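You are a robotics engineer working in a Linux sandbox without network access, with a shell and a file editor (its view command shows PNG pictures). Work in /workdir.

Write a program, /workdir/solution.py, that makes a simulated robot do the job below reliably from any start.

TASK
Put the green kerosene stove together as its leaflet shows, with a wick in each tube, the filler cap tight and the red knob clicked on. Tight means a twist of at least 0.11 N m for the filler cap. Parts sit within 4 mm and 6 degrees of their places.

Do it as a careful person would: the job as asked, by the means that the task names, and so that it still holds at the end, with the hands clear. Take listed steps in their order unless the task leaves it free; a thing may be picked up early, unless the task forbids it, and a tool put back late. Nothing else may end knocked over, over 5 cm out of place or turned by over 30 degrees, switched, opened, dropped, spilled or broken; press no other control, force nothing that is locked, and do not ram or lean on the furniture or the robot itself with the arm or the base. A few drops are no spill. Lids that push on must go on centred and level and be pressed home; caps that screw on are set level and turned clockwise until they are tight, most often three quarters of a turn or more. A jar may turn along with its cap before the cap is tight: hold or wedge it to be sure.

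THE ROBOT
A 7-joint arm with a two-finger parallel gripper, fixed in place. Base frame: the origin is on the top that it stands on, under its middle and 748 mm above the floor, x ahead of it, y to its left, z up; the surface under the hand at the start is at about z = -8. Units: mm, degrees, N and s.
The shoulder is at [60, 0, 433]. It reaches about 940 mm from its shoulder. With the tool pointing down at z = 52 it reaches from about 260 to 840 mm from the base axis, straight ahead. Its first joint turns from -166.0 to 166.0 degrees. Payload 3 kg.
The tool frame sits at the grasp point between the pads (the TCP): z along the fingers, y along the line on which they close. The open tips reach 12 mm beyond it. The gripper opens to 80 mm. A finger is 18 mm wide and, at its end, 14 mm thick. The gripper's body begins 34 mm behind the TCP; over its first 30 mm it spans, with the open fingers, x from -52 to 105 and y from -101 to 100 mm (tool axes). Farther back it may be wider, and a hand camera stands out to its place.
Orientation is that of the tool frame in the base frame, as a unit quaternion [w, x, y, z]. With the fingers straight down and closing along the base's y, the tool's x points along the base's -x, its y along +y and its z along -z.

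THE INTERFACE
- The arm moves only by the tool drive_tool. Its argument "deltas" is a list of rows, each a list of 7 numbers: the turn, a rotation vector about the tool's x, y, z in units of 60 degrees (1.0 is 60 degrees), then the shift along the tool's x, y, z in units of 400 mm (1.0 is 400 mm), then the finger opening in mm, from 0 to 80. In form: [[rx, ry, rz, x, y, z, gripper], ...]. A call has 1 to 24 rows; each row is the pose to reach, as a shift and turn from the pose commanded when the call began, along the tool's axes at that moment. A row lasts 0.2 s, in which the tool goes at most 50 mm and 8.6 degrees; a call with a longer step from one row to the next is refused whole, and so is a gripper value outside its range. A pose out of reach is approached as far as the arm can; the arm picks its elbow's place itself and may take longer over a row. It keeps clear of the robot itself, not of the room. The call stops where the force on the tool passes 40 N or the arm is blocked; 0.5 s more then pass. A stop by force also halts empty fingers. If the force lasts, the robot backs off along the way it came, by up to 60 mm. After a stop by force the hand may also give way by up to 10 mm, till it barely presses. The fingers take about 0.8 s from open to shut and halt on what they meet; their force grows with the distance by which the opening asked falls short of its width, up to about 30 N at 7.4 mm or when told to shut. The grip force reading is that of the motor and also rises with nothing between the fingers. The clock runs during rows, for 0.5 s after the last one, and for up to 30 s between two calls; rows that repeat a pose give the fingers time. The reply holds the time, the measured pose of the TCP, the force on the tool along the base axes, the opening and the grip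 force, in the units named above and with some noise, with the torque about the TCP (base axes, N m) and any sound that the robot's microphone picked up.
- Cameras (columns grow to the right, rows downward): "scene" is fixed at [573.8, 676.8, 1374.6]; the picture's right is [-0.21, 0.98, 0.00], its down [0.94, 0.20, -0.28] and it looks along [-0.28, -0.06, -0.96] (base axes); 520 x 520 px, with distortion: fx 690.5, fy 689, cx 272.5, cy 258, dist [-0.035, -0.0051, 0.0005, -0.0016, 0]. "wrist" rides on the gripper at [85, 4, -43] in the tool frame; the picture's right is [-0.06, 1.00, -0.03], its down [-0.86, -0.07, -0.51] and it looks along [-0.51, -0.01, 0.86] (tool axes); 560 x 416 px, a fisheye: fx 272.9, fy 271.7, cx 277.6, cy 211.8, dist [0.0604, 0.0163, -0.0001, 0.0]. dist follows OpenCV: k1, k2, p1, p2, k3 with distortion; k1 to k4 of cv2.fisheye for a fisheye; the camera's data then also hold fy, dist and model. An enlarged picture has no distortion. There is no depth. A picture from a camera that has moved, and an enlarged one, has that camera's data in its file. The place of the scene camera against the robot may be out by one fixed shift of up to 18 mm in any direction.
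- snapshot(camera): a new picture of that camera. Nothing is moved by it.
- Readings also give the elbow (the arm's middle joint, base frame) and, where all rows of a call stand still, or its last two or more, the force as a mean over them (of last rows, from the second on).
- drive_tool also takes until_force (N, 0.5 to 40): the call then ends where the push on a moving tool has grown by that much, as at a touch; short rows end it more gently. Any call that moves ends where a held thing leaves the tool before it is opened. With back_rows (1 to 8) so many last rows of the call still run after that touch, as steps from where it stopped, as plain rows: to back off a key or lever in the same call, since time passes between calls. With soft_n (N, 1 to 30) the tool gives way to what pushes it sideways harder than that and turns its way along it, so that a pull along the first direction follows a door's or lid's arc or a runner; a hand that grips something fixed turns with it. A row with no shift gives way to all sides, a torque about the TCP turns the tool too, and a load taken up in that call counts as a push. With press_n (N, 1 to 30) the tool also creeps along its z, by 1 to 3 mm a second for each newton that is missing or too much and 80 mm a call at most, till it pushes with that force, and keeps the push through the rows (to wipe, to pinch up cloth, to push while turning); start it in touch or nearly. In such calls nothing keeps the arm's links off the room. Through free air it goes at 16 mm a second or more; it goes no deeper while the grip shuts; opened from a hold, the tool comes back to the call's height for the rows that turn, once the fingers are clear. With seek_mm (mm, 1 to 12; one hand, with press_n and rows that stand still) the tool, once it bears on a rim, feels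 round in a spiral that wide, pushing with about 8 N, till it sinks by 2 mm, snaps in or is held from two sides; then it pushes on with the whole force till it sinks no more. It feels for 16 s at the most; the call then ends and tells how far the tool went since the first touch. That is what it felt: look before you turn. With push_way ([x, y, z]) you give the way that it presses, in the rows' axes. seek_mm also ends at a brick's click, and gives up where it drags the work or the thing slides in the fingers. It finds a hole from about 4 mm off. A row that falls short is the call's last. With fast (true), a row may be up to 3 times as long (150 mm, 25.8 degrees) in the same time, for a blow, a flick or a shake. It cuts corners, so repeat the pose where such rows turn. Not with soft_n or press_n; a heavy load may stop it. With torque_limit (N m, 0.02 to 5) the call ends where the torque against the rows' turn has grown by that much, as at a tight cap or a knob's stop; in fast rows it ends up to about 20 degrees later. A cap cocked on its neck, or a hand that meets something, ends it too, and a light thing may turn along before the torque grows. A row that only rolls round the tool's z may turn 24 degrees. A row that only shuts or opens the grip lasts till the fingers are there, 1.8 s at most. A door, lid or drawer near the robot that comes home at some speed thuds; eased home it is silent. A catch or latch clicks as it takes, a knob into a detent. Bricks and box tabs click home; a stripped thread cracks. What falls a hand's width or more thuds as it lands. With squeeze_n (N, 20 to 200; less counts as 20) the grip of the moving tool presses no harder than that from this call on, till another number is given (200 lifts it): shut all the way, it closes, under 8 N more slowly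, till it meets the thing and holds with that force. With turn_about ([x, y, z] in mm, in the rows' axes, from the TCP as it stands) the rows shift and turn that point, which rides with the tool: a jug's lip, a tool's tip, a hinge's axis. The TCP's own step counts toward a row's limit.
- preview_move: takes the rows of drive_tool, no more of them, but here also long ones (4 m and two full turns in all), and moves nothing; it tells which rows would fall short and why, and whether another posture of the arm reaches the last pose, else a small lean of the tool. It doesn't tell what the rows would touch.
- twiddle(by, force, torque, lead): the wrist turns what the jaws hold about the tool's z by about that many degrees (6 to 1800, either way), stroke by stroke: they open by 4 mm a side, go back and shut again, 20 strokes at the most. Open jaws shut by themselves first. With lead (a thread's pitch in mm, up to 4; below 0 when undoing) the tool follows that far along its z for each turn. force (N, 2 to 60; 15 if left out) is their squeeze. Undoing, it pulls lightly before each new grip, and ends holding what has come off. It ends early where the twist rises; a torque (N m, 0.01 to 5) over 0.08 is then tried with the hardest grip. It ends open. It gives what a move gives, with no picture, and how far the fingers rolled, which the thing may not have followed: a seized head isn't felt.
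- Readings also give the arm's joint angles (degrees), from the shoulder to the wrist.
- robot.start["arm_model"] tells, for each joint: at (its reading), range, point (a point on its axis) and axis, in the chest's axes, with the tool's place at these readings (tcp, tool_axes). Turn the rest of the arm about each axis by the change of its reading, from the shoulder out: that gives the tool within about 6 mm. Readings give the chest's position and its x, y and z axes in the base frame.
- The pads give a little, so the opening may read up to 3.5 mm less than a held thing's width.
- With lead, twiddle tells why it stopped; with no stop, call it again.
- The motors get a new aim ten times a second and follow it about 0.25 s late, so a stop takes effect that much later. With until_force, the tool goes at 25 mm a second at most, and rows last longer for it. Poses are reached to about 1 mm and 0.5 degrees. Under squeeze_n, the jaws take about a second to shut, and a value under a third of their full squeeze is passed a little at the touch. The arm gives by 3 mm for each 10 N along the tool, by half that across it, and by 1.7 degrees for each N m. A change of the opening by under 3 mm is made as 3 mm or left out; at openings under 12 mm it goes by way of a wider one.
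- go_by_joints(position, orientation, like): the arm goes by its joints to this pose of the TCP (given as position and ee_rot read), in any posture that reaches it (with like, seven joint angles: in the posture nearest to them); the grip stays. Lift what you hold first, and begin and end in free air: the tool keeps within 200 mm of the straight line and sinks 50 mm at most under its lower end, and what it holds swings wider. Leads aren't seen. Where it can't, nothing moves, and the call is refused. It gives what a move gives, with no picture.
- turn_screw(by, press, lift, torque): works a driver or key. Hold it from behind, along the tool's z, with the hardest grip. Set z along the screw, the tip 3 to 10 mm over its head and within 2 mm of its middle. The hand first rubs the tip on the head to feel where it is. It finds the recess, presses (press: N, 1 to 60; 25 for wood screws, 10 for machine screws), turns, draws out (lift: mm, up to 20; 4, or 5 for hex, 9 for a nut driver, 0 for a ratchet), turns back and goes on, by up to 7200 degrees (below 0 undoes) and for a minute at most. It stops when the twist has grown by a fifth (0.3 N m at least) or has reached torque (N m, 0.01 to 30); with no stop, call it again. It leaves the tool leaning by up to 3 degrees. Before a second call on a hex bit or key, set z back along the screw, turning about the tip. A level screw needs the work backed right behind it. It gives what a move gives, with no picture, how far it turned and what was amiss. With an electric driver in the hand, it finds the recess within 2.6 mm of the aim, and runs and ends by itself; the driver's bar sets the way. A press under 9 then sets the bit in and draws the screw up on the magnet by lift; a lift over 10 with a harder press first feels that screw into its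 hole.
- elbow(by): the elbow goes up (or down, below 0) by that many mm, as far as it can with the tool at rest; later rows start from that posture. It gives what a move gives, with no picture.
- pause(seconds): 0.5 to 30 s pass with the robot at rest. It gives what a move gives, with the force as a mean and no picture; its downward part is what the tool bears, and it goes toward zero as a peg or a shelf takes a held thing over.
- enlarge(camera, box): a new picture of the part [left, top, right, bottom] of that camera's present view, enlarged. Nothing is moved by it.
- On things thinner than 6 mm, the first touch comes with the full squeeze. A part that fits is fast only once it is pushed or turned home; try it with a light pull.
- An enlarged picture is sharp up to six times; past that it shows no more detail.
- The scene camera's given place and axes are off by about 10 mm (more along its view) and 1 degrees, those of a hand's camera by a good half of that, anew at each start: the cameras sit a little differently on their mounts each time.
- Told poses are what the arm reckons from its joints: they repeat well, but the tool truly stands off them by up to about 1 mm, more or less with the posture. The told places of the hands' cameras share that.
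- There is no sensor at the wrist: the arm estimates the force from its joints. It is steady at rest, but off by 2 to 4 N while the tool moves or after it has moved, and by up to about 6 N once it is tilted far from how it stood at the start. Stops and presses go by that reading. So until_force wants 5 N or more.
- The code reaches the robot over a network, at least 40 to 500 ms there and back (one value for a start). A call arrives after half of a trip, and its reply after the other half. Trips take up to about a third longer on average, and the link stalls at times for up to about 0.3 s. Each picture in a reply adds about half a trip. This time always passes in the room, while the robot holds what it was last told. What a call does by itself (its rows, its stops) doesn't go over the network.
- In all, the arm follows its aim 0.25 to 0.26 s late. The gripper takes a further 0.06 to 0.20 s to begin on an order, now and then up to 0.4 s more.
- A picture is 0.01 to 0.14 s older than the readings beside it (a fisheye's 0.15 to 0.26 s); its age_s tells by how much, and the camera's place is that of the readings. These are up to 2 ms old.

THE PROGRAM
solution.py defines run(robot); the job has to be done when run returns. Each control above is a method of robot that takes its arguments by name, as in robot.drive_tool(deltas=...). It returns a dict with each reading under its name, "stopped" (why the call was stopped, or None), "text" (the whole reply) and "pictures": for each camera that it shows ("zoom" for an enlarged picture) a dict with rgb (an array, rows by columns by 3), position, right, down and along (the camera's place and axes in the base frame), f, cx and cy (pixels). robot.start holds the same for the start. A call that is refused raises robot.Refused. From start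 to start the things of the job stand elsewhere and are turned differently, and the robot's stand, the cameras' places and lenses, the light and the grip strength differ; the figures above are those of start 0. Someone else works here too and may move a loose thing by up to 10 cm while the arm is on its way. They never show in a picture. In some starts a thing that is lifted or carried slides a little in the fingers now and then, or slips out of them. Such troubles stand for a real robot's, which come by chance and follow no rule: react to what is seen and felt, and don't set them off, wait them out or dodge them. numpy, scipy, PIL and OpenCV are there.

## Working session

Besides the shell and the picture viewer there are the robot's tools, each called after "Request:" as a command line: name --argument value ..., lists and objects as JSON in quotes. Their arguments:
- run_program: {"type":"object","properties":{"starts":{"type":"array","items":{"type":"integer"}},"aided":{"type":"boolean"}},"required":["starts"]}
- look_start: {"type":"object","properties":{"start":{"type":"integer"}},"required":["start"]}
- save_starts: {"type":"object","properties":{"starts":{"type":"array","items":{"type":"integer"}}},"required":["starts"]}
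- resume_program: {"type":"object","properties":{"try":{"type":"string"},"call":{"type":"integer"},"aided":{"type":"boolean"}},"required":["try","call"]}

Start 0 reads:
time: 0.0
position: [46.6, 450.5, 302.1]
ee_rot: [0.0, 0.0, 1.0, 0.001]
contact_force: [0.0, 0.0, 0.0]
ft_torque: [0.0, 0.0, 0.0]
finger_gap: 80.1
finger_force: 0.0
joint angles: [68.6, -5.2, 23.3, 145.6, 3.3, 39.1, 89.4]
elbow: [46.9, 56.0, 755.0]
chest position: [-0.1, -0.1, 433.0]
chest axes: [[1.0, -0.0005, 0.0], [0.0005, 1.0, 0.0], [0.0, 0.0, 1.0]]
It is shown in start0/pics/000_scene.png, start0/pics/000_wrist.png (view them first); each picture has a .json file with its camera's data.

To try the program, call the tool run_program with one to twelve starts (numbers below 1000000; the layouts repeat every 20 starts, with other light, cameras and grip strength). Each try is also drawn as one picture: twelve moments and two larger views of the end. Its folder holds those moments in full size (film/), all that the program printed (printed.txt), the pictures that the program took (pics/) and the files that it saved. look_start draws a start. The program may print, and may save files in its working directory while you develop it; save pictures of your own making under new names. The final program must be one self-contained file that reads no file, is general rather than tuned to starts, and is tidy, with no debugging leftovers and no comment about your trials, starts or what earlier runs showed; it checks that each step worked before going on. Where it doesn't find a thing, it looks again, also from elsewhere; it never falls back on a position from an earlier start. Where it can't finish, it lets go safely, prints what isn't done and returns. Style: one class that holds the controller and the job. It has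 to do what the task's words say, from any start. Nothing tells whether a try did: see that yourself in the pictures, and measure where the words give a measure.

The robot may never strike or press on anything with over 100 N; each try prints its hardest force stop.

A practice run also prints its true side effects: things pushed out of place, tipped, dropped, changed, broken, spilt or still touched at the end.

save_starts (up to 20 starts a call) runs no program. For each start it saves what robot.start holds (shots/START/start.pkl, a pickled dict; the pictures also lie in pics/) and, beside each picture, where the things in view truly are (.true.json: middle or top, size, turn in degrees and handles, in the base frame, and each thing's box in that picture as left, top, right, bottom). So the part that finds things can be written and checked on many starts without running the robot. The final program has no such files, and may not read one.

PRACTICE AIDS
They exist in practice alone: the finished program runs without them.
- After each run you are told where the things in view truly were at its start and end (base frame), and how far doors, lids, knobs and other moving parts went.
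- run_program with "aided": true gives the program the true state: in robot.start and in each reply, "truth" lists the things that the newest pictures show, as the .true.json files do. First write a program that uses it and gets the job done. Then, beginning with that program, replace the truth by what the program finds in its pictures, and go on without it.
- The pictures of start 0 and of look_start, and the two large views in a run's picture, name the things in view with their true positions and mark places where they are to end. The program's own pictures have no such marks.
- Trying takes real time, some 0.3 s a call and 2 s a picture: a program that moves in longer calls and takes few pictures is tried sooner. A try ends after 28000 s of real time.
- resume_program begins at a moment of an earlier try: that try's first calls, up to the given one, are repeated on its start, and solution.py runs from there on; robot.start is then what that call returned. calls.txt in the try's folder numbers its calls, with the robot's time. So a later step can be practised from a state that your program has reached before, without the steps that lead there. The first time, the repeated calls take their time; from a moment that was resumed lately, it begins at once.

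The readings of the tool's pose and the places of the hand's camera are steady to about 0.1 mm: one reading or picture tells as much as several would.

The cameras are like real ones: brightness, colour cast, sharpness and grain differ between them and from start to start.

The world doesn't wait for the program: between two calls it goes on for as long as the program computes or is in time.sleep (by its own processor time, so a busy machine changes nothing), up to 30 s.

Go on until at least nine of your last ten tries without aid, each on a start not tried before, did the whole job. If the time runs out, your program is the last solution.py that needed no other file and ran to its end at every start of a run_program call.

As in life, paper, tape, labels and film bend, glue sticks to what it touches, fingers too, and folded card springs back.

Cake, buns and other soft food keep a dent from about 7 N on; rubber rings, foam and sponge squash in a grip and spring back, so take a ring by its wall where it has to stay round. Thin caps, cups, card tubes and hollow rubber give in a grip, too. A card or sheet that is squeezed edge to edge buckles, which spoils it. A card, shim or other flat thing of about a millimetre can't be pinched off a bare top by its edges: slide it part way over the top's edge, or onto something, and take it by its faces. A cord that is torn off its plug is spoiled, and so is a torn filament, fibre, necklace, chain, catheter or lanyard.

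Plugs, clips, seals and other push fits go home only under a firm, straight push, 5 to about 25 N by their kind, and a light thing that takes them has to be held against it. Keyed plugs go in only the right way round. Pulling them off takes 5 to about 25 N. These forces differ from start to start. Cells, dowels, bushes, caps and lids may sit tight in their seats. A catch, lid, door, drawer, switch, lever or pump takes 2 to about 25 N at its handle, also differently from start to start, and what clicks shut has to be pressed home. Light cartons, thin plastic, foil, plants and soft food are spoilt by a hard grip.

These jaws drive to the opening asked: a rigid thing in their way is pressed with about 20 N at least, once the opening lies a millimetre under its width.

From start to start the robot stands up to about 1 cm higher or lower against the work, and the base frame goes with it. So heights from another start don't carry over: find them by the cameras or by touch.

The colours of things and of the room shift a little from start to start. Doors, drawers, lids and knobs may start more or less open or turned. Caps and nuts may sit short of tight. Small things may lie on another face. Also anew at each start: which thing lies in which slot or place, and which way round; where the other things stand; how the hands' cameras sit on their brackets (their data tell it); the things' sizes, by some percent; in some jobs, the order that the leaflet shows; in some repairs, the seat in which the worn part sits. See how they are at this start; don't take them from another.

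```bash
cd /workdir; ls -laR . | head -50; cat start0/pics/*.json; nproc; free -g; python3 -c "import cv2, scipy, numpy; print(cv2.__version__, scipy.__version__, numpy.__version__)"
```

```text
.:
total 16
drwxr-xr-x  4 agent agent 4096 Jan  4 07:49 .
drwxr-xr-x 22 root  root  4096 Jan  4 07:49 ..
drwxr-xr-x  2 agent agent 4096 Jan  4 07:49 pics
drwxr-xr-x  3 agent agent 4096 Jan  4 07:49 start0

./pics:
total 8
drwxr-xr-x 2 agent agent 4096 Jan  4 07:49 .
drwxr-xr-x 4 agent agent 4096 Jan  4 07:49 ..

./start0:
total 12
drwxr-xr-x 3 agent agent 4096 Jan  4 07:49 .
drwxr-xr-x 4 agent agent 4096 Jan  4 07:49 ..
drwxr-xr-x 2 agent agent 4096 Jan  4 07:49 pics

./start0/pics:
total 720
drwxr-xr-x 2 agent agent   4096 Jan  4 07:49 .
drwxr-xr-x 3 agent agent   4096 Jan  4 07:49 ..
-rw-r--r-- 1 agent agent    274 Jan  1  1970 000_scene.json
-rw-r--r-- 1 agent agent 392282 Jan  1  1970 000_scene.png
-rw-r--r-- 1 agent agent    269 Jan  1  1970 000_wrist.json
-rw-r--r-- 1 agent agent 325866 Jan  1  1970 000_wrist.png
{"position": [573.8, 676.8, 1374.6], "right": [-0.209, 0.9779, 0.0], "down": [0.9384, 0.2005, -0.2815], "along": [-0.2753, -0.0588, -0.9596], "f": 690.5, "cx": 272.5, "cy": 258.0, "fy": 689.0, "dist": [-0.035, -0.0051, 0.0005, -0.0016, 0], "model": "radial", "age_s": 0.047}{"position": [-38.2, 454.1, 346.2], "right": [0.0649, 0.9974, 0.0298], "down": [0.8598, -0.0711, 0.5057], "along": [0.5066, -0.0072, -0.8622], "f": 272.9, "cx": 277.6, "cy": 211.8, "fy": 271.7, "dist": [0.0604, 0.0163, -0.0001, 0.0], "model": "fisheye", "age_s": 0.179}2
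               total        used        free      shared  buff/cache   available
Mem:               3           0           3           0           0           3
Swap:              0           0           0
4.12.0 1.16.1 2.3.5
```

View /workdir/start0/pics/000_scene.png

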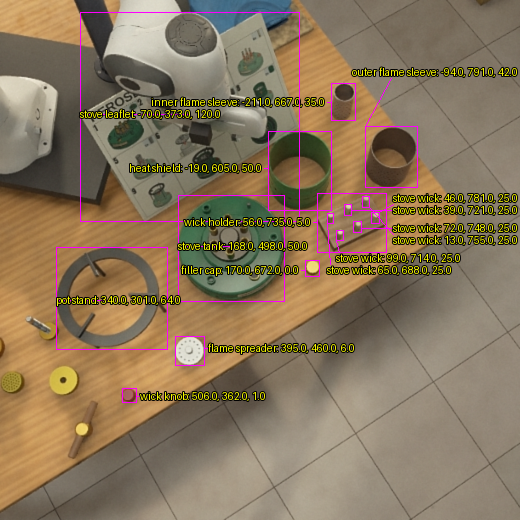

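View /workdir/start0/pics/000_wrist.png

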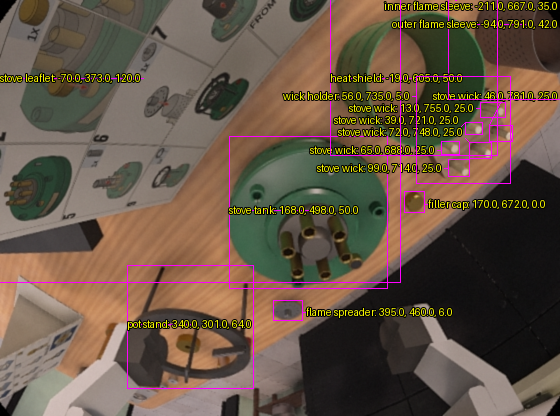

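Request:
save_starts --starts '[0,1,2,3,4,5,6,7,8,9,10,11,12,13,14,15,16,17,18,19]'

```text
shots/0: start.pkl, pics/000_scene.true.json, pics/000_wrist.true.json
shots/1: start.pkl, pics/000_scene.true.json, pics/000_wrist.true.json
shots/2: start.pkl, pics/000_scene.true.json, pics/000_wrist.true.json
shots/3: start.pkl, pics/000_scene.true.json, pics/000_wrist.true.json
shots/4: start.pkl, pics/000_scene.true.json, pics/000_wrist.true.json
shots/5: start.pkl, pics/000_scene.true.json, pics/000_wrist.true.json
shots/6: start.pkl, pics/000_scene.true.json, pics/000_wrist.true.json
shots/7: start.pkl, pics/000_scene.true.json, pics/000_wrist.true.json
shots/8: start.pkl, pics/000_scene.true.json, pics/000_wrist.true.json
shots/9: start.pkl, pics/000_scene.true.json, pics/000_wrist.true.json
shots/10: start.pkl, pics/000_scene.true.json, pics/000_wrist.true.json
shots/11: start.pkl, pics/000_scene.true.json, pics/000_wrist.true.json
shots/12: start.pkl, pics/000_scene.true.json, pics/000_wrist.true.json
shots/13: start.pkl, pics/000_scene.true.json, pics/000_wrist.true.json
shots/14: start.pkl, pics/000_scene.true.json, pics/000_wrist.true.json
shots/15: start.pkl, pics/000_scene.true.json, pics/000_wrist.true.json
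shots/16: start.pkl, pics/000_scene.true.json, pics/000_wrist.true.json
shots/17: start.pkl, pics/000_scene.true.json, pics/000_wrist.true.json
shots/18: start.pkl, pics/000_scene.true.json, pics/000_wrist.true.json
shots/19: start.pkl, pics/000_scene.true.json, pics/000_wrist.true.json
```

```bash
cd /workdir; ls -R shots/0; cat shots/0/pics/000_scene.true.json; echo; python3 -c "
import pickle
d=pickle.load(open('shots/0/start.pkl','rb'))
for k,v in d.items():
    if k=='pictures':
        for c,p in v.items():
            print(c,{a:(b.shape if a=='rgb' else b) for a,b in p.items()})
    else: print(k,v)
"
```

```text
shots/0:
pics
start.pkl

shots/0/pics:
000_scene.json
000_scene.png
000_scene.true.json
000_wrist.json
000_wrist.png
000_wrist.true.json
{"time_s": 0.0, "things": [{"name": "stove tank", "centre": [168.0, 498.0, 50.0], "size": [217.0, 217.0, 117.0], "yaw": 137.0, "tilt": 0, "foot_top_z": [-8.0, 109.0], "box": [178, 195, 284, 301]}, {"name": "stove wick", "centre": [99.0, 714.0, 25.0], "size": [11.0, 11.0, 54.0], "yaw": -81.0, "tilt": 0, "foot_top_z": [-2.0, 52.0], "box": [336, 230, 343, 240]}, {"name": "stove wick", "centre": [65.0, 688.0, 25.0], "size": [11.0, 11.0, 54.0], "yaw": -174.0, "tilt": 0, "foot_top_z": [-2.0, 52.0], "box": [327, 213, 333, 223]}, {"name": "stove wick", "centre": [72.0, 748.0, 25.0], "size": [11.0, 11.0, 54.0], "yaw": 160.0, "tilt": 0, "foot_top_z": [-2.0, 52.0], "box": [353, 221, 361, 232]}, {"name": "stove wick", "centre": [39.0, 721.0, 25.0], "size": [11.0, 11.0, 54.0], "yaw": -180.0, "tilt": 0, "foot_top_z": [-2.0, 52.0], "box": [344, 204, 351, 215]}, {"name": "stove wick", "centre": [46.0, 781.0, 25.0], "size": [11.0, 11.0, 54.0], "yaw": 47.0, "tilt": 0, "foot_top_z": [-2.0, 52.0], "box": [371, 212, 379, 223]}, {"name": "stove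 wick", "centre": [13.0, 755.0, 25.0], "size": [11.0, 11.0, 54.0], "yaw": -90.0, "tilt": 0, "foot_top_z": [-2.0, 52.0], "box": [362, 196, 369, 207]}, {"name": "inner flame sleeve", "centre": [-211.0, 667.0, 35.0], "size": [47.0, 47.0, 86.0], "yaw": -61.0, "tilt": 0, "foot_top_z": [-8.0, 77.0], "box": [331, 83, 355, 120]}, {"name": "outer flame sleeve", "centre": [-94.0, 791.0, 42.0], "size": [97.0, 95.0, 101.0], "yaw": 103.0, "tilt": 0, "foot_top_z": [-8.0, 93.0], "box": [365, 126, 417, 187]}, {"name": "flame spreader", "centre": [395.0, 460.0, 6.0], "size": [58.0, 58.0, 28.0], "yaw": -66.0, "tilt": 0, "foot_top_z": [-8.0, 20.0], "box": [175, 336, 204, 365]}, {"name": "heat shield", "centre": [-19.0, 605.0, 50.0], "size": [130.0, 130.0, 116.0], "yaw": 131.0, "tilt": 0, "foot_top_z": [-8.0, 108.0], "box": [268, 131, 331, 210]}, {"name": "pot stand", "centre": [340.0, 301.0, 64.0], "size": [195.0, 195.0, 144.0], "yaw": 131.0, "tilt": 0, "foot_top_z": [-8.0, 136.0], "box": [56, 247, 167, 349]}, {"name": "filler cap", "centre": [170.0, 672.0, 0.0], "size": [30.0, 30.0, 16.0], "yaw": -160.0, "tilt": 0, "foot_top_z": [-8.0, 8.0], "box": [305, 260, 319, 276]}, {"name": "wick knob", "centre": [506.0, 362.0, 1.0], "size": [27.0, 27.0, 18.0], "yaw": 172.0, "tilt": 0, "foot_top_z": [-8.0, 10.0], "box": [122, 388, 136, 402]}, {"name": "stove leaflet", "centre": [-70.0, 373.0, 120.0], "size": [406.0, 186.0, 256.0], "yaw": 136.0, "tilt": 0, "foot_top_z": [-8.0, 248.0], "box": [80, 12, 299, 221]}, {"name": "wick holder", "centre": [56.0, 735.0, 5.0], "size": [125.0, 76.0, 26.0], "yaw": 128.0, "tilt": 0, "foot_top_z": [-8.0, 18.0], "box": [317, 193, 386, 252]}]}
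stopped None
text time: 0.0
position: [46.6, 450.5, 302.1]
ee_rot: [0.0, 0.0, 1.0, 0.001]
contact_force: [0.0, 0.0, 0.0]
ft_torque: [0.0, 0.0, 0.0]
finger_gap: 80.1
finger_force: 0.0
joint angles: [68.6, -5.2, 23.3, 145.6, 3.3, 39.1, 89.4]
elbow: [46.9, 56.0, 755.0]
chest position: [-0.1, -0.1, 433.0]
chest axes: [[1.0, -0.0005, 0.0], [0.0005, 1.0, 0.0], [0.0, 0.0, 1.0]]
time 0.0
position [46.6, 450.5, 302.1]
ee_rot [0.0, 0.0, 1.0, 0.001]
contact_force [0.0, 0.0, 0.0]
ft_torque [0.0, 0.0, 0.0]
finger_gap 80.1
finger_force 0.0
joint angles [68.6, -5.2, 23.3, 145.6, 3.3, 39.1, 89.4]
elbow [46.9, 56.0, 755.0]
chest position [-0.1, -0.1, 433.0]
chest axes [[1.0, -0.0005, 0.0], [0.0005, 1.0, 0.0], [0.0, 0.0, 1.0]]
scene {'position': array([ 573.8,  676.8, 1374.6]), 'right': array([-0.209 ,  0.9779,  0.    ]), 'down': array([ 0.9384,  0.2005, -0.2815]), 'along': array([-0.2753, -0.0588, -0.9596]), 'f': 690.5, 'cx': 272.5, 'cy': 258.0, 'fy': 689.0, 'dist': array([-0.035 , -0.0051,  0.0005, -0.0016,  0.    ]), 'model': 'radial', 'age_s': 0.047, 'rgb': (520, 520, 3)}
wrist {'position': array([-38.2, 454.1, 346.2]), 'right': array([0.0649, 0.9974, 0.0298]), 'down': array([ 0.8598, -0.0711,  0.5057]), 'along': array([ 0.5066, -0.0072, -0.8622]), 'f': 272.9, 'cx': 277.6, 'cy': 211.8, 'fy': 271.7, 'dist': array([ 0.0604,  0.0163, -0.0001,  0.    ]), 'model': 'fisheye', 'age_s': 0.179, 'rgb': (416, 560, 3)}
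arm_model {'at': [68.65, -5.17, 23.32, 145.6, 3.25, 39.11, 89.38], 'range': [[-164.0, 164.0], [-99.0, 99.0], [-164.0, 164.0], [6.0, 174.0], [-164.0, 164.0], [-33.0, 179.0], [-209.0, 119.0]], 'point': [[60.0, 0.0, 0.0], [60.0, 0.0, 0.0], [49.6, -26.5, 314.7], [46.7, 55.6, 321.6], [45.4, 362.2, 76.0], [45.4, 362.2, 76.0], [46.3, 450.3, -30.8]], 'axis': [[0.0, 0.0, 1.0], [-0.9314, 0.3641, 0.0], [-0.0328, -0.0839, 0.9959], [-0.9988, -0.0329, -0.0357], [0.0069, 0.6319, -0.775], [-0.9999, 0.0111, 0.0002], [-0.0001, 0.0015, -1.0]], 'slides': [False, False, False, False, False, False, False], 'tcp': [46.3, 450.5, -130.8], 'tool_axes': [[-1.0, 0.0003, 0.0001], [0.0003, 1.0, 0.0015], [-0.0001, 0.0015, -1.0]]}
```

```bash
cd /workdir; mkdir -p dev v; cat > dev/mont.py <<'E'
import pickle,cv2,numpy as np
ims=[pickle.load(open(f'shots/{i}/start.pkl','rb'))['pictures']['scene']['rgb'] for i in range(20)]
for k in range(4):
    sub=ims[k*6:k*6+6]
    while len(sub)<6: sub.append(np.zeros_like(ims[0]))
    m=np.vstack([np.hstack(sub[:3]),np.hstack(sub[3:])])
    cv2.imwrite(f'v/m{k}.png',m[...,::-1])
E
python3 dev/mont.py
```

```text
(no output)
```

View /workdir/v/m0.png

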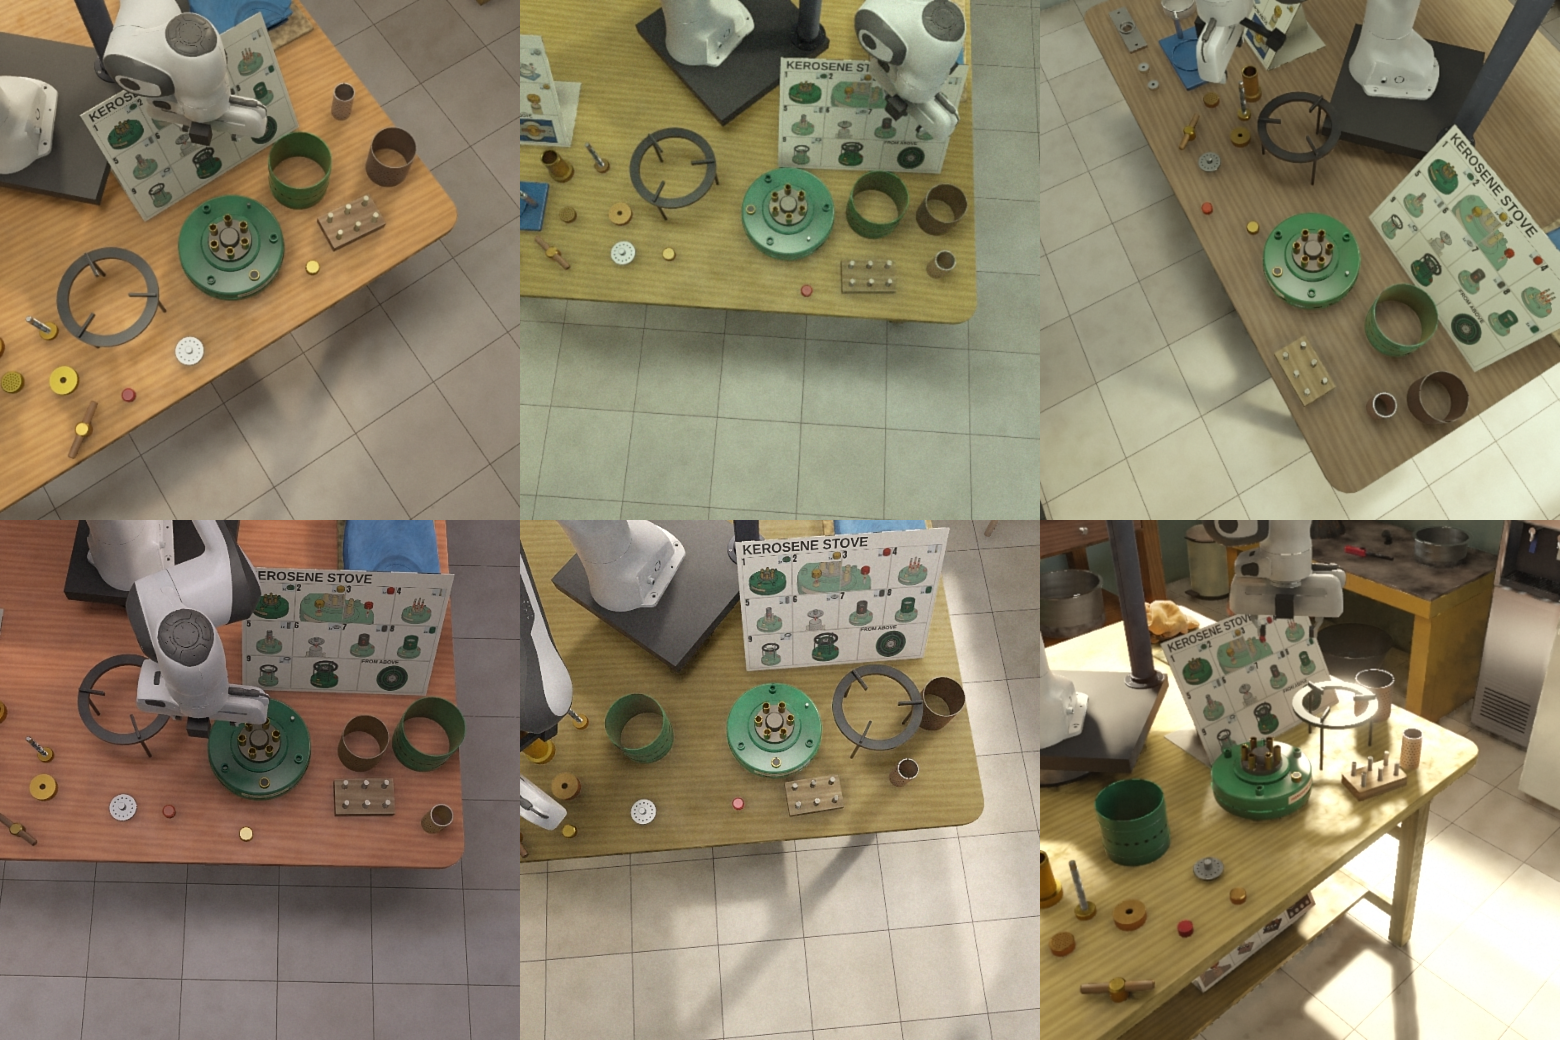

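View /workdir/v/m1.png

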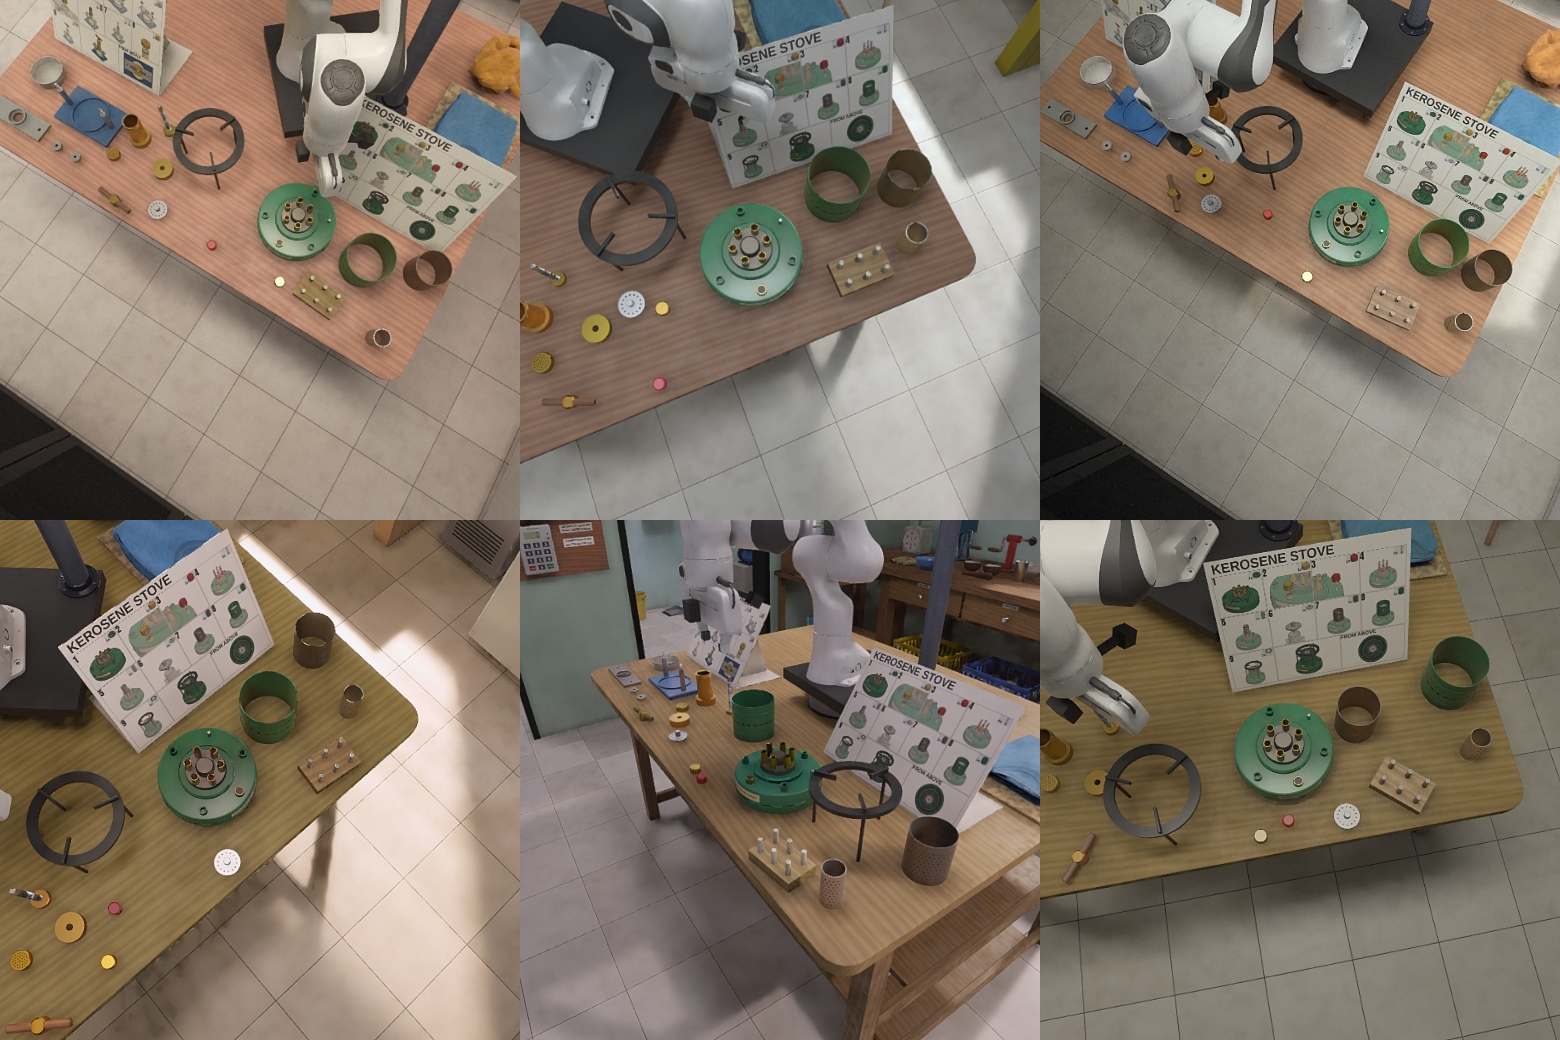

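View /workdir/v/m2.png

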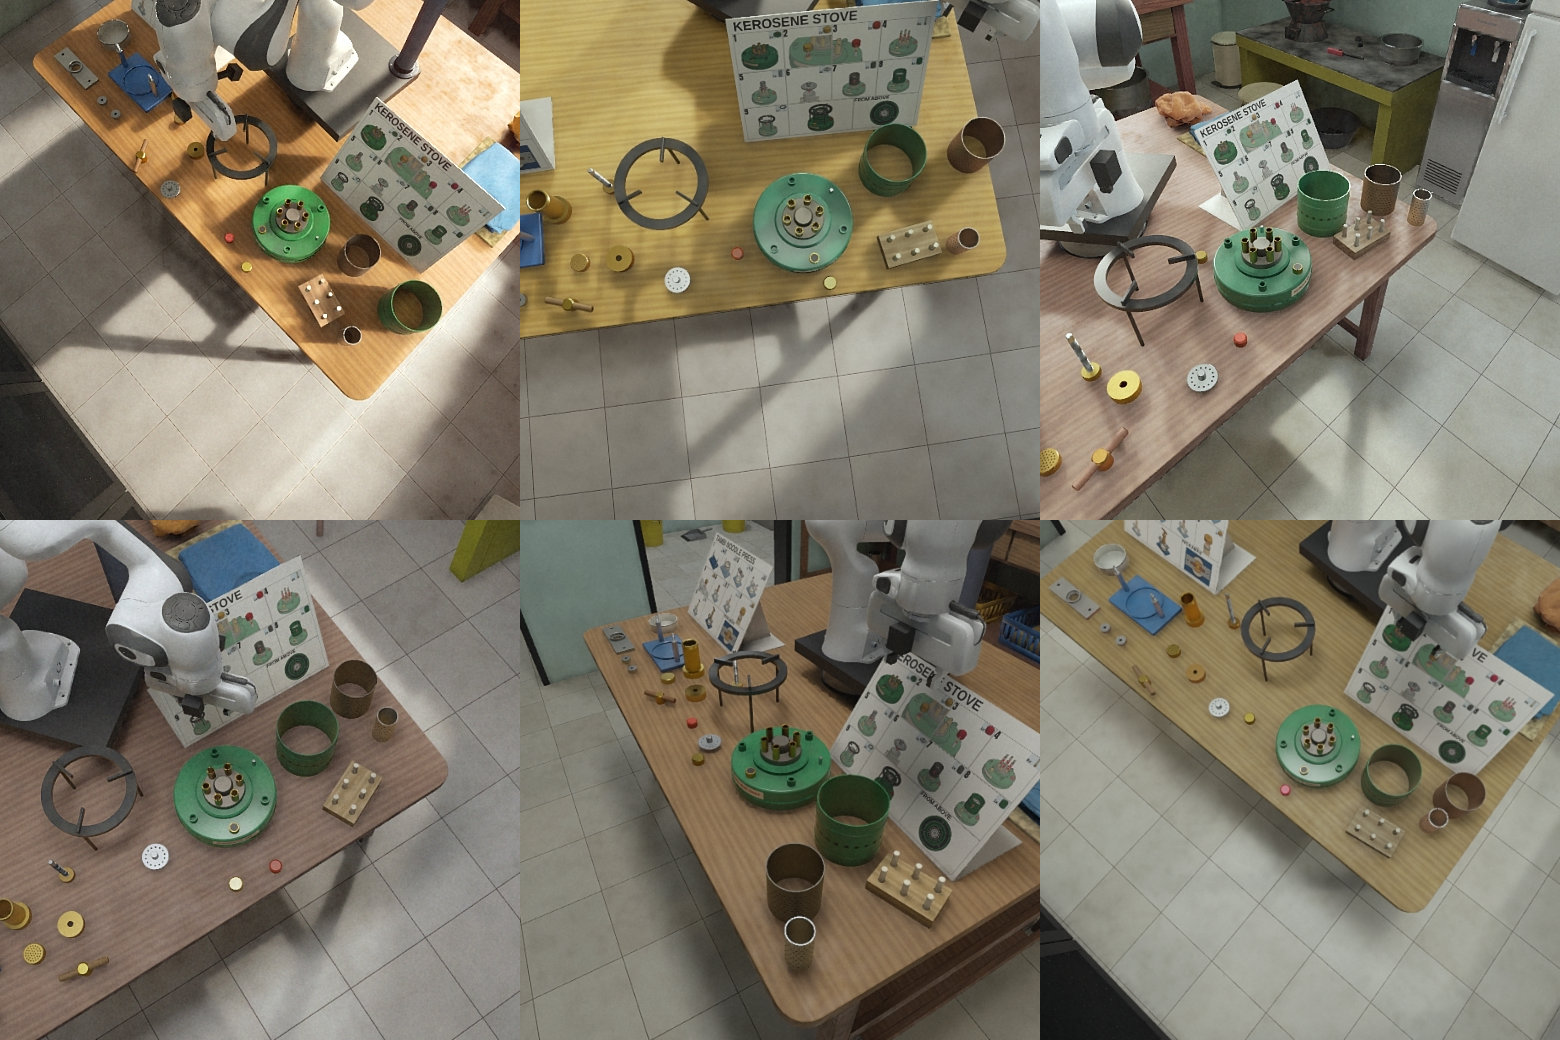

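```bash
cd /workdir; cat > dev/tab.py <<'E'
import pickle,json,numpy as np
for i in range(20):
    d=pickle.load(open(f'shots/{i}/start.pkl','rb'))
    T={}
    for c in ('wrist','scene'):
        for t in json.load(open(f'shots/{i}/pics/000_{c}.true.json'))['things']:
            T[t['name']]=t
    s=d['pictures']['scene']
    print(i,'tcp',d['position'],d['ee_rot'],'cam',s['position'],s['along'],s['f'])
    print('   ',' | '.join(f"{n.split()[-2][:3]+n.split()[-1][:4]} {int(t['centre'][0])},{int(t['centre'][1])} {int(t['size'][0])}x{int(t['size'][2])}"+(f" T{t['tilt']}" if t['tilt'] else '') for n,t in sorted(T.items())), 'z0',T['stove tank']['foot_top_z'][0],'yaw',T['stove tank']['yaw'],T['stove leaflet']['yaw'])
E
python3 dev/tab.py
```

```text
0 tcp [46.6, 450.5, 302.1] [0.0, 0.0, 1.0, 0.001] cam [ 573.8  676.8 1374.6] [-0.2753 -0.0588 -0.9596] 690.5
    filcap 170,672 30x16 | flaspre 395,460 58x28 | heashie -19,605 130x116 | flaslee -211,667 47x86 | flaslee -94,791 97x101 | potstan 340,301 195x144 | stoleaf -70,373 406x256 | stotank 168,498 217x117 | stowick 13,755 11x54 | wichold 56,735 125x26 | wicknob 506,362 27x18 z0 -8.0 yaw 137.0 136.0
1 tcp [-83.2, 540.2, 326.3] [0.0, 0.001, 1.0, 0.0] cam [ 481.7  804.9 1380.9] [-0.1665 -0.1984 -0.9659] 591.1
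    filcap 441,368 30x16 | flaspre 523,295 59x28 | heashie -5,604 132x117 | flaslee -26,807 47x86 | flaslee -118,710 98x102 | potstan 312,249 197x145 | stoleaf -119,430 406x257 | stotank 162,479 220x118 | stowick 67,727 11x55 | wichold 113,716 126x26 | wicknob 247,648 27x18 z0 -2.0 yaw 52.0 137.0
2 tcp [327.9, 286.7, 332.6] [-0.001, -0.001, 1.0, 0.0] cam [  27.4  910.3 1016.3] [ 0.1118 -0.358  -0.927 ] 468.2Traceback (most recent call last):
  File "/workdir/dev/tab.py", line 10, in <module>
    print('   ',' | '.join(f"{n.split()[-2][:3]+n.split()[-1][:4]} {int(t['centre'][0])},{int(t['centre'][1])} {int(t['size'][0])}x{int(t['size'][2])}"+(f" T{t['tilt']}" if t['tilt'] else '') for n,t in sorted(T.items())), 'z0',T['stove tank']['foot_top_z'][0],'yaw',T['stove tank']['yaw'],T['stove leaflet']['yaw'])
                ~~~~~~~~~~^^^^^^^^^^^^^^^^^^^^^^^^^^^^^^^^^^^^^^^^^^^^^^^^^^^^^^^^^^^^^^^^^^^^^^^^^^^^^^^^^^^^^^^^^^^^^^^^^^^^^^^^^^^^^^^^^^^^^^^^^^^^^^^^^^^^^^^^^^^^^^^^^^^^^^^^^^^^^^^^^^^^^^^^^^^^^^^^^^^^^^^^^^^^^^^^^^^
  File "/workdir/dev/tab.py", line 10, in <genexpr>
    print('   ',' | '.join(f"{n.split()[-2][:3]+n.split()[-1][:4]} {int(t['centre'][0])},{int(t['centre'][1])} {int(t['size'][0])}x{int(t['size'][2])}"+(f" T{t['tilt']}" if t['tilt'] else '') for n,t in sorted(T.items())), 'z0',T['stove tank']['foot_top_z'][0],'yaw',T['stove tank']['yaw'],T['stove leaflet']['yaw'])
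                              ~~~~~~~~~^^^^
IndexError: list index out of range
```

```bash
cd /workdir; cat > dev/tab.py <<'E'
import pickle,json,numpy as np
S={'filler cap':'cap','flame spreader':'spr','heat shield':'shd','inner flame sleeve':'inn','outer flame sleeve':'out','pot stand':'pot','stove leaflet':'leaf','stove tank':'tank','stove wick':'wick','wick holder':'hold','wick knob':'knob'}
oth={}
for i in range(20):
    d=pickle.load(open(f'shots/{i}/start.pkl','rb'))
    T={}
    for c in ('wrist','scene'):
        for t in json.load(open(f'shots/{i}/pics/000_{c}.true.json'))['things']:
            if t['name'] in S: T[t['name']]=t
            else: oth.setdefault(t['name'],[]).append((i,t['centre'],t['size']))
    s=d['pictures']['scene']
    print(i,'tcp',d['position'],d['ee_rot'],'cam',s['position'],s['along'],s['f'],s['rgb'].shape)
    print('   ',' | '.join(f"{S[n]} {int(t['centre'][0])},{int(t['centre'][1])} {int(t['size'][0])}x{int(t['size'][2])}"+(f" T{t['tilt']}" if t['tilt'] else '') for n,t in sorted(T.items())), 'z0',T['stove tank']['foot_top_z'][0],'yaw',T['stove tank']['yaw'],T['stove leaflet']['yaw'])
for k,v in oth.items(): print(k,v[:4])
E
python3 dev/tab.py
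```

```text
0 tcp [46.6, 450.5, 302.1] [0.0, 0.0, 1.0, 0.001] cam [ 573.8  676.8 1374.6] [-0.2753 -0.0588 -0.9596] 690.5 (520, 520, 3)
    cap 170,672 30x16 | spr 395,460 58x28 | shd -19,605 130x116 | inn -211,667 47x86 | out -94,791 97x101 | pot 340,301 195x144 | leaf -70,373 406x256 | tank 168,498 217x117 | wick 13,755 11x54 | hold 56,735 125x26 | knob 506,362 27x18 z0 -8.0 yaw 137.0 136.0
1 tcp [-83.2, 540.2, 326.3] [0.0, 0.001, 1.0, 0.0] cam [ 481.7  804.9 1380.9] [-0.1665 -0.1984 -0.9659] 591.1 (520, 520, 3)
    cap 441,368 30x16 | spr 523,295 59x28 | shd -5,604 132x117 | inn -26,807 47x86 | out -118,710 98x102 | pot 312,249 197x145 | leaf -119,430 406x257 | tank 162,479 220x118 | wick 67,727 11x55 | hold 113,716 126x26 | knob 247,648 27x18 z0 -2.0 yaw 52.0 137.0
2 tcp [327.9, 286.7, 332.6] [-0.001, -0.001, 1.0, 0.0] cam [  27.4  910.3 1016.3] [ 0.1118 -0.358  -0.927 ] 468.2 (520, 520, 3)Traceback (most recent call last):
  File "/workdir/dev/tab.py", line 13, in <module>
    print('   ',' | '.join(f"{S[n]} {int(t['centre'][0])},{int(t['centre'][1])} {int(t['size'][0])}x{int(t['size'][2])}"+(f" T{t['tilt']}" if t['tilt'] else '') for n,t in sorted(T.items())), 'z0',T['stove tank']['foot_top_z'][0],'yaw',T['stove tank']['yaw'],T['stove leaflet']['yaw'])
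                                                                                                                                                                                                                                                                   ~^^^^^^^^^^^^^^^^^
KeyError: 'stove leaflet'
```

```bash
cd /workdir; sed -i "s/T\['stove leaflet'\]\['yaw'\]/T.get('stove leaflet',{}).get('yaw')/" dev/tab.py; python3 dev/tab.py
```

```text
0 tcp [46.6, 450.5, 302.1] [0.0, 0.0, 1.0, 0.001] cam [ 573.8  676.8 1374.6] [-0.2753 -0.0588 -0.9596] 690.5 (520, 520, 3)
    cap 170,672 30x16 | spr 395,460 58x28 | shd -19,605 130x116 | inn -211,667 47x86 | out -94,791 97x101 | pot 340,301 195x144 | leaf -70,373 406x256 | tank 168,498 217x117 | wick 13,755 11x54 | hold 56,735 125x26 | knob 506,362 27x18 z0 -8.0 yaw 137.0 136.0
1 tcp [-83.2, 540.2, 326.3] [0.0, 0.001, 1.0, 0.0] cam [ 481.7  804.9 1380.9] [-0.1665 -0.1984 -0.9659] 591.1 (520, 520, 3)
    cap 441,368 30x16 | spr 523,295 59x28 | shd -5,604 132x117 | inn -26,807 47x86 | out -118,710 98x102 | pot 312,249 197x145 | leaf -119,430 406x257 | tank 162,479 220x118 | wick 67,727 11x55 | hold 113,716 126x26 | knob 247,648 27x18 z0 -2.0 yaw 52.0 137.0
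2 tcp [327.9, 286.7, 332.6] [-0.001, -0.001, 1.0, 0.0] cam [  27.4  910.3 1016.3] [ 0.1118 -0.358  -0.927 ] 468.2 (520, 520, 3)
    cap 242,474 30x16 | spr 404,331 58x28 | shd -129,613 130x115 | inn -130,790 47x85 | out -233,744 97x100 | pot 196,247 194x143 | tank 86,523 216x116 | wick -10,774 11x54 | knob 365,456 27x18 z0 -3.0 yaw 135.0 None
3 tcp [475.2, 238.8, 332.5] [0.0, 0.0, 1.0, 0.0] cam [ 840.2  380.1 1357.8] [-0.2448 -0.0298 -0.9691] 661.1 (520, 520, 3)
    cap 603,311 30x16 | spr 576,49 57x28 | shd 363,662 128x114 | inn 536,693 46x84 | out 395,531 95x99 | pot 378,46 192x141 | tank 423,318 213x115 | wick 474,585 11x53 | knob 574,146 27x18 z0 -9.0 yaw 104.0 None
4 tcp [497.7, 238.2, 301.2] [0.0, 0.0, 1.0, 0.0] cam [ 423.8  637.3 1075.9] [-0.1915 -0.1382 -0.9717] 514.3 (520, 520, 3)
    cap 545,226 28x15 | spr 421,326 54x26 | shd 288,224 121x107 | inn 37,722 43x79 | out -132,699 90x93 | pot -20,600 181x133 | tank 118,447 201x108 | wick 139,610 10x50 | knob 289,477 25x17 z0 -6.0 yaw 129.0 None
5 tcp [49.2, 520.2, 339.5] [0.0, 0.0, 1.0, 0.0] cam [1193.1  636.1  875. ] [-0.7939 -0.0473 -0.6062] 690.5 (520, 520, 3)
    cap 397,459 29x15 | spr 337,397 55x27 | shd 271,251 123x109 | inn -19,780 44x81 | out -226,702 92x95 | pot -65,612 184x136 | leaf -177,420 398x252 | tank 92,468 205x110 | wick 20,724 10x51 | hold 58,700 118x25 | knob 475,383 26x17 z0 -5.0 yaw 154.0 138.0
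6 tcp [113.6, 387.5, 259.7] [0.0, 0.0, 1.0, 0.0] cam [ 304.3  761.7 1077.9] [-0.0356 -0.2085 -0.9774] 395.0 (520, 520, 3)
    cap 226,604 30x16 | spr 535,341 57x28 | shd -7,595 128x113 | inn 4,795 46x84 | out -162,646 95x99 | pot 355,216 191x141 | leaf -137,399 408x258 | tank 154,450 213x114 | wick 84,674 11x53 | hold 128,659 122x26 | knob 396,471 27x18 z0 -6.0 yaw 135.0 139.0
7 tcp [24.6, 385.6, 278.2] [0.0, -0.001, 1.0, 0.0] cam [423.2 642.9 983.9] [-0.2454 -0.0985 -0.9644] 463.5 (520, 520, 3)
    cap 360,365 30x16 | spr 376,299 59x28 | shd -22,617 132x117 | inn 27,811 47x86 | out -96,751 98x101 | pot 227,257 197x145 | leaf -156,485 404x255 | tank 185,501 219x118 | wick 79,749 11x55 | knob 504,425 27x18 z0 -10.0 yaw 127.0 132.0
8 tcp [548.0, 10.8, 328.6] [0.0, -0.002, 1.0, 0.0] cam [ 777.6  441.5 1055. ] [-0.1859 -0.1238 -0.9748] 399.5 (520, 520, 3)
    cap 613,305 30x16 | spr 585,-40 58x28 | shd 370,558 129x115 | inn 508,700 46x85 | out 352,695 96x100 | pot 380,26 193x142 | tank 439,327 215x116 | wick 532,580 11x54 | knob 523,114 27x18 z0 -9.0 yaw 76.0 None
9 tcp [420.6, 155.2, 320.1] [-0.002, 0.001, 1.0, 0.0] cam [ 616.5  610.6 1050.5] [-0.3249 -0.0151 -0.9456] 533.0 (520, 520, 3)
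    cap 618,318 28x15 | spr 419,529 54x26 | shd 99,596 120x106 | inn 69,773 43x79 | out -76,690 89x93 | pot 368,252 180x132 | tank 248,479 200x107 | wick 166,749 10x50 | knob 519,317 25x17 z0 -8.0 yaw 150.0 None
10 tcp [515.0, 219.6, 346.0] [0.0, 0.0, 1.0, 0.0] cam [ 852.1 1053.8  620.3] [-0.4179 -0.7411 -0.5254] 457.9 (520, 520, 3)
    cap 556,129 28x15 | spr 536,-49 54x26 | shd 335,24 120x106 | inn 501,633 43x79 | out 303,662 89x93 | pot 364,508 180x132 | tank 415,299 200x107 | wick 508,553 10x50 | knob 558,177 25x17 z0 -5.0 yaw 99.0 None
11 tcp [449.6, 263.4, 343.1] [-0.001, 0.0, 1.0, 0.0] cam [ 576.1  711.1 1075.2] [-0.2642 -0.1702 -0.9493] 532.0 (520, 520, 3)
    cap 441,522 28x15 | spr 310,649 55x27 | shd -75,683 123x109 | inn 39,798 44x81 | out 121,555 92x95 | pot 492,320 184x136 | tank 268,467 205x110 | wick 170,752 10x51 | knob 383,552 26x17 z0 -5.0 yaw 144.0 None
12 tcp [480.8, 65.0, 338.9] [0.001, 0.0, 1.0, 0.0] cam [ 719.1  530.1 1062.9] [-0.1749 -0.1997 -0.9641] 393.0 (520, 520, 3)
    cap 577,315 30x16 | spr 596,-12 58x28 | shd 336,684 129x115 | inn 501,635 46x85 | out 334,497 96x100 | pot 385,73 194x143 | tank 405,304 216x116 | wick 474,565 11x54 | knob 560,218 27x18 z0 -3.0 yaw 70.0 None
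13 tcp [21.6, 546.6, 288.3] [-0.001, 0.0, 1.0, 0.001] cam [ 647.9  571.9 1085. ] [-0.1261 -0.0776 -0.989 ] 480.2 (520, 520, 3)
    cap 530,582 30x16 | spr 706,289 59x28 | shd 233,555 131x116 | inn 301,780 47x86 | out 96,698 98x101 | pot 553,177 196x145 | leaf 153,343 409x259 | tank 451,460 218x117 | wick 316,700 11x55 | knob 584,371 27x18 z0 -6.0 yaw 138.0 128.0
14 tcp [249.5, -338.9, 364.6] [0.0, 0.0, 1.0, 0.0] cam [ 591.8 -794.7  741.3] [-0.0694  0.7091 -0.7017] 429.0 (520, 520, 3)
    cap 291,-83 31x17 | spr 382,-406 60x29 | shd 576,100 135x119 | inn 833,135 48x88 | out 730,191 100x104 | pot 245,-252 202x149 | tank 453,-123 224x121 | wick 700,79 11x56 | knob 436,-310 28x19 z0 0.0 yaw 70.0 None
15 tcp [58.9, 429.5, 271.2] [0.0, 0.0, 1.0, 0.001] cam [ 575.2  703.4 1327.3] [-0.3457 -0.112  -0.9316] 649.5 (520, 520, 3)
    cap 316,559 31x16 | spr 310,376 59x29 | shd -28,614 132x117 | inn -119,772 47x87 | out -182,682 98x102 | pot 242,226 198x146 | leaf -164,411 400x253 | tank 142,481 220x118 | wick 2,735 11x55 | hold 49,744 126x27 | knob 255,629 28x18 z0 -9.0 yaw 122.0 139.0
16 tcp [306.5, 415.8, 322.9] [0.0, -0.001, 1.0, 0.0] cam [866.4 851.3 700.9] [-0.4078 -0.5999 -0.6884] 453.3 (520, 520, 3)
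    cap 567,65 31x16 | spr 514,25 59x29 | shd 428,445 133x118 | inn 650,586 48x87 | out 595,497 99x102 | pot 362,-31 198x146 | leaf 225,435 409x259 | tank 433,219 221x119 | wick 387,635 11x55 | hold 419,599 127x27 | knob 515,-73 28x18 z0 -8.0 yaw 100.0 85.0
17 tcp [330.9, 385.6, 347.8] [0.0, 0.001, 1.0, 0.0] cam [821.3 577.5 998.7] [-0.21   -0.2156 -0.9536] 402.7 (520, 520, 3)
    cap 597,132 30x16 | spr 635,48 58x28 | shd 469,517 130x116 | inn 474,666 47x85 | out 385,669 97x100 | pot 398,47 195x144 | leaf 240,454 414x261 | tank 530,327 217x117 | wick 556,620 11x54 | knob 670,348 27x18 z0 -10.0 yaw 110.0 96.0
18 tcp [304.9, 312.9, 292.3] [0.0, 0.0, 1.0, 0.001] cam [ 457.   819.8 1034.9] [-0.0857 -0.253  -0.9636] 414.8 (520, 520, 3)
    cap 571,390 30x16 | spr 593,291 58x28 | shd 62,608 129x114 | inn 74,819 46x84 | out -48,674 96x99 | pot 403,225 193x142 | tank 239,478 215x115 | wick 131,756 11x54 | knob 496,348 27x18 z0 -1.0 yaw 142.0 None
19 tcp [88.2, 540.2, 311.3] [0.0, -0.001, 1.0, -0.001] cam [ 412.2  749.5 1039.9] [-0.1569 -0.1928 -0.9686] 485.2 (520, 520, 3)
    cap 391,404 28x15 | spr 474,353 55x26 | shd 90,593 122x109 | inn 81,803 44x80 | out -111,702 91x94 | pot 311,157 183x135 | leaf -57,414 411x260 | tank 270,481 204x110 | wick 124,738 10x51 | hold 159,710 117x25 | knob 480,442 26x17 z0 -7.0 yaw 145.0 136.0
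plunger [(2, [367.0, 164.0, 61.0], [36.0, 36.0, 128.0]), (2, [367.0, 164.0, 61.0], [36.0, 36.0, 128.0]), (9, [508.0, 169.0, 60.0], [38.0, 38.0, 135.0]), (9, [508.0, 169.0, 60.0], [38.0, 38.0, 135.0])]
barrel lid [(2, [353.0, 237.0, 6.0], [52.0, 52.0, 18.0]), (2, [353.0, 237.0, 6.0], [52.0, 52.0, 18.0]), (4, [477.0, 158.0, 3.0], [57.0, 57.0, 19.0]), (4, [477.0, 158.0, 3.0], [57.0, 57.0, 19.0])]
press barrel [(4, [449.0, 57.0, 42.0], [60.0, 60.0, 96.0]), (4, [449.0, 57.0, 42.0], [60.0, 60.0, 96.0])]
cross handle [(8, [619.0, -145.0, 6.0], [116.0, 29.0, 29.0]), (8, [619.0, -145.0, 6.0], [116.0, 29.0, 29.0])]
folded t-shirt [(13, [-193.0, 337.0, 35.0], [215.0, 244.0, 21.0]), (13, [-193.0, 337.0, 35.0], [215.0, 244.0, 21.0])]
```

```bash
cd /workdir; cat > solution.py <<'E'
import numpy as np, cv2, time
def run(robot):
    boxes=[[210,0,440,160],[215,25,305,85],[265,25,355,85],[345,15,435,75],[215,70,295,120],[280,65,360,115],[350,60,430,110],[215,105,295,155],[270,100,350,150],[335,95,405,145],[200,155,310,265],[305,135,415,245],[260,250,330,300],[105,275,145,310],[205,272,230,295],[37,298,62,323]]
    for i,b in enumerate(boxes):
        r=robot.enlarge(camera='scene',box=b)
        p=r['pictures']['zoom']
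        if i<2: print(r['text'],{k:(v.shape if k=='rgb' else v) for k,v in p.items()}, r.keys())
    r=robot.enlarge(camera='wrist',box=[200,100,360,260])
    p=r['pictures']['zoom']
    print(r['text'],{k:(v.shape if k=='rgb' else v) for k,v in p.items()})
    r=robot.drive_tool(deltas=[[0,0,0,0,0,-0.05,80]])
    print(r['text'],r.keys(),r['pictures'].keys())
    print([a for a in dir(robot)])
E
```

```text
(no output)
```

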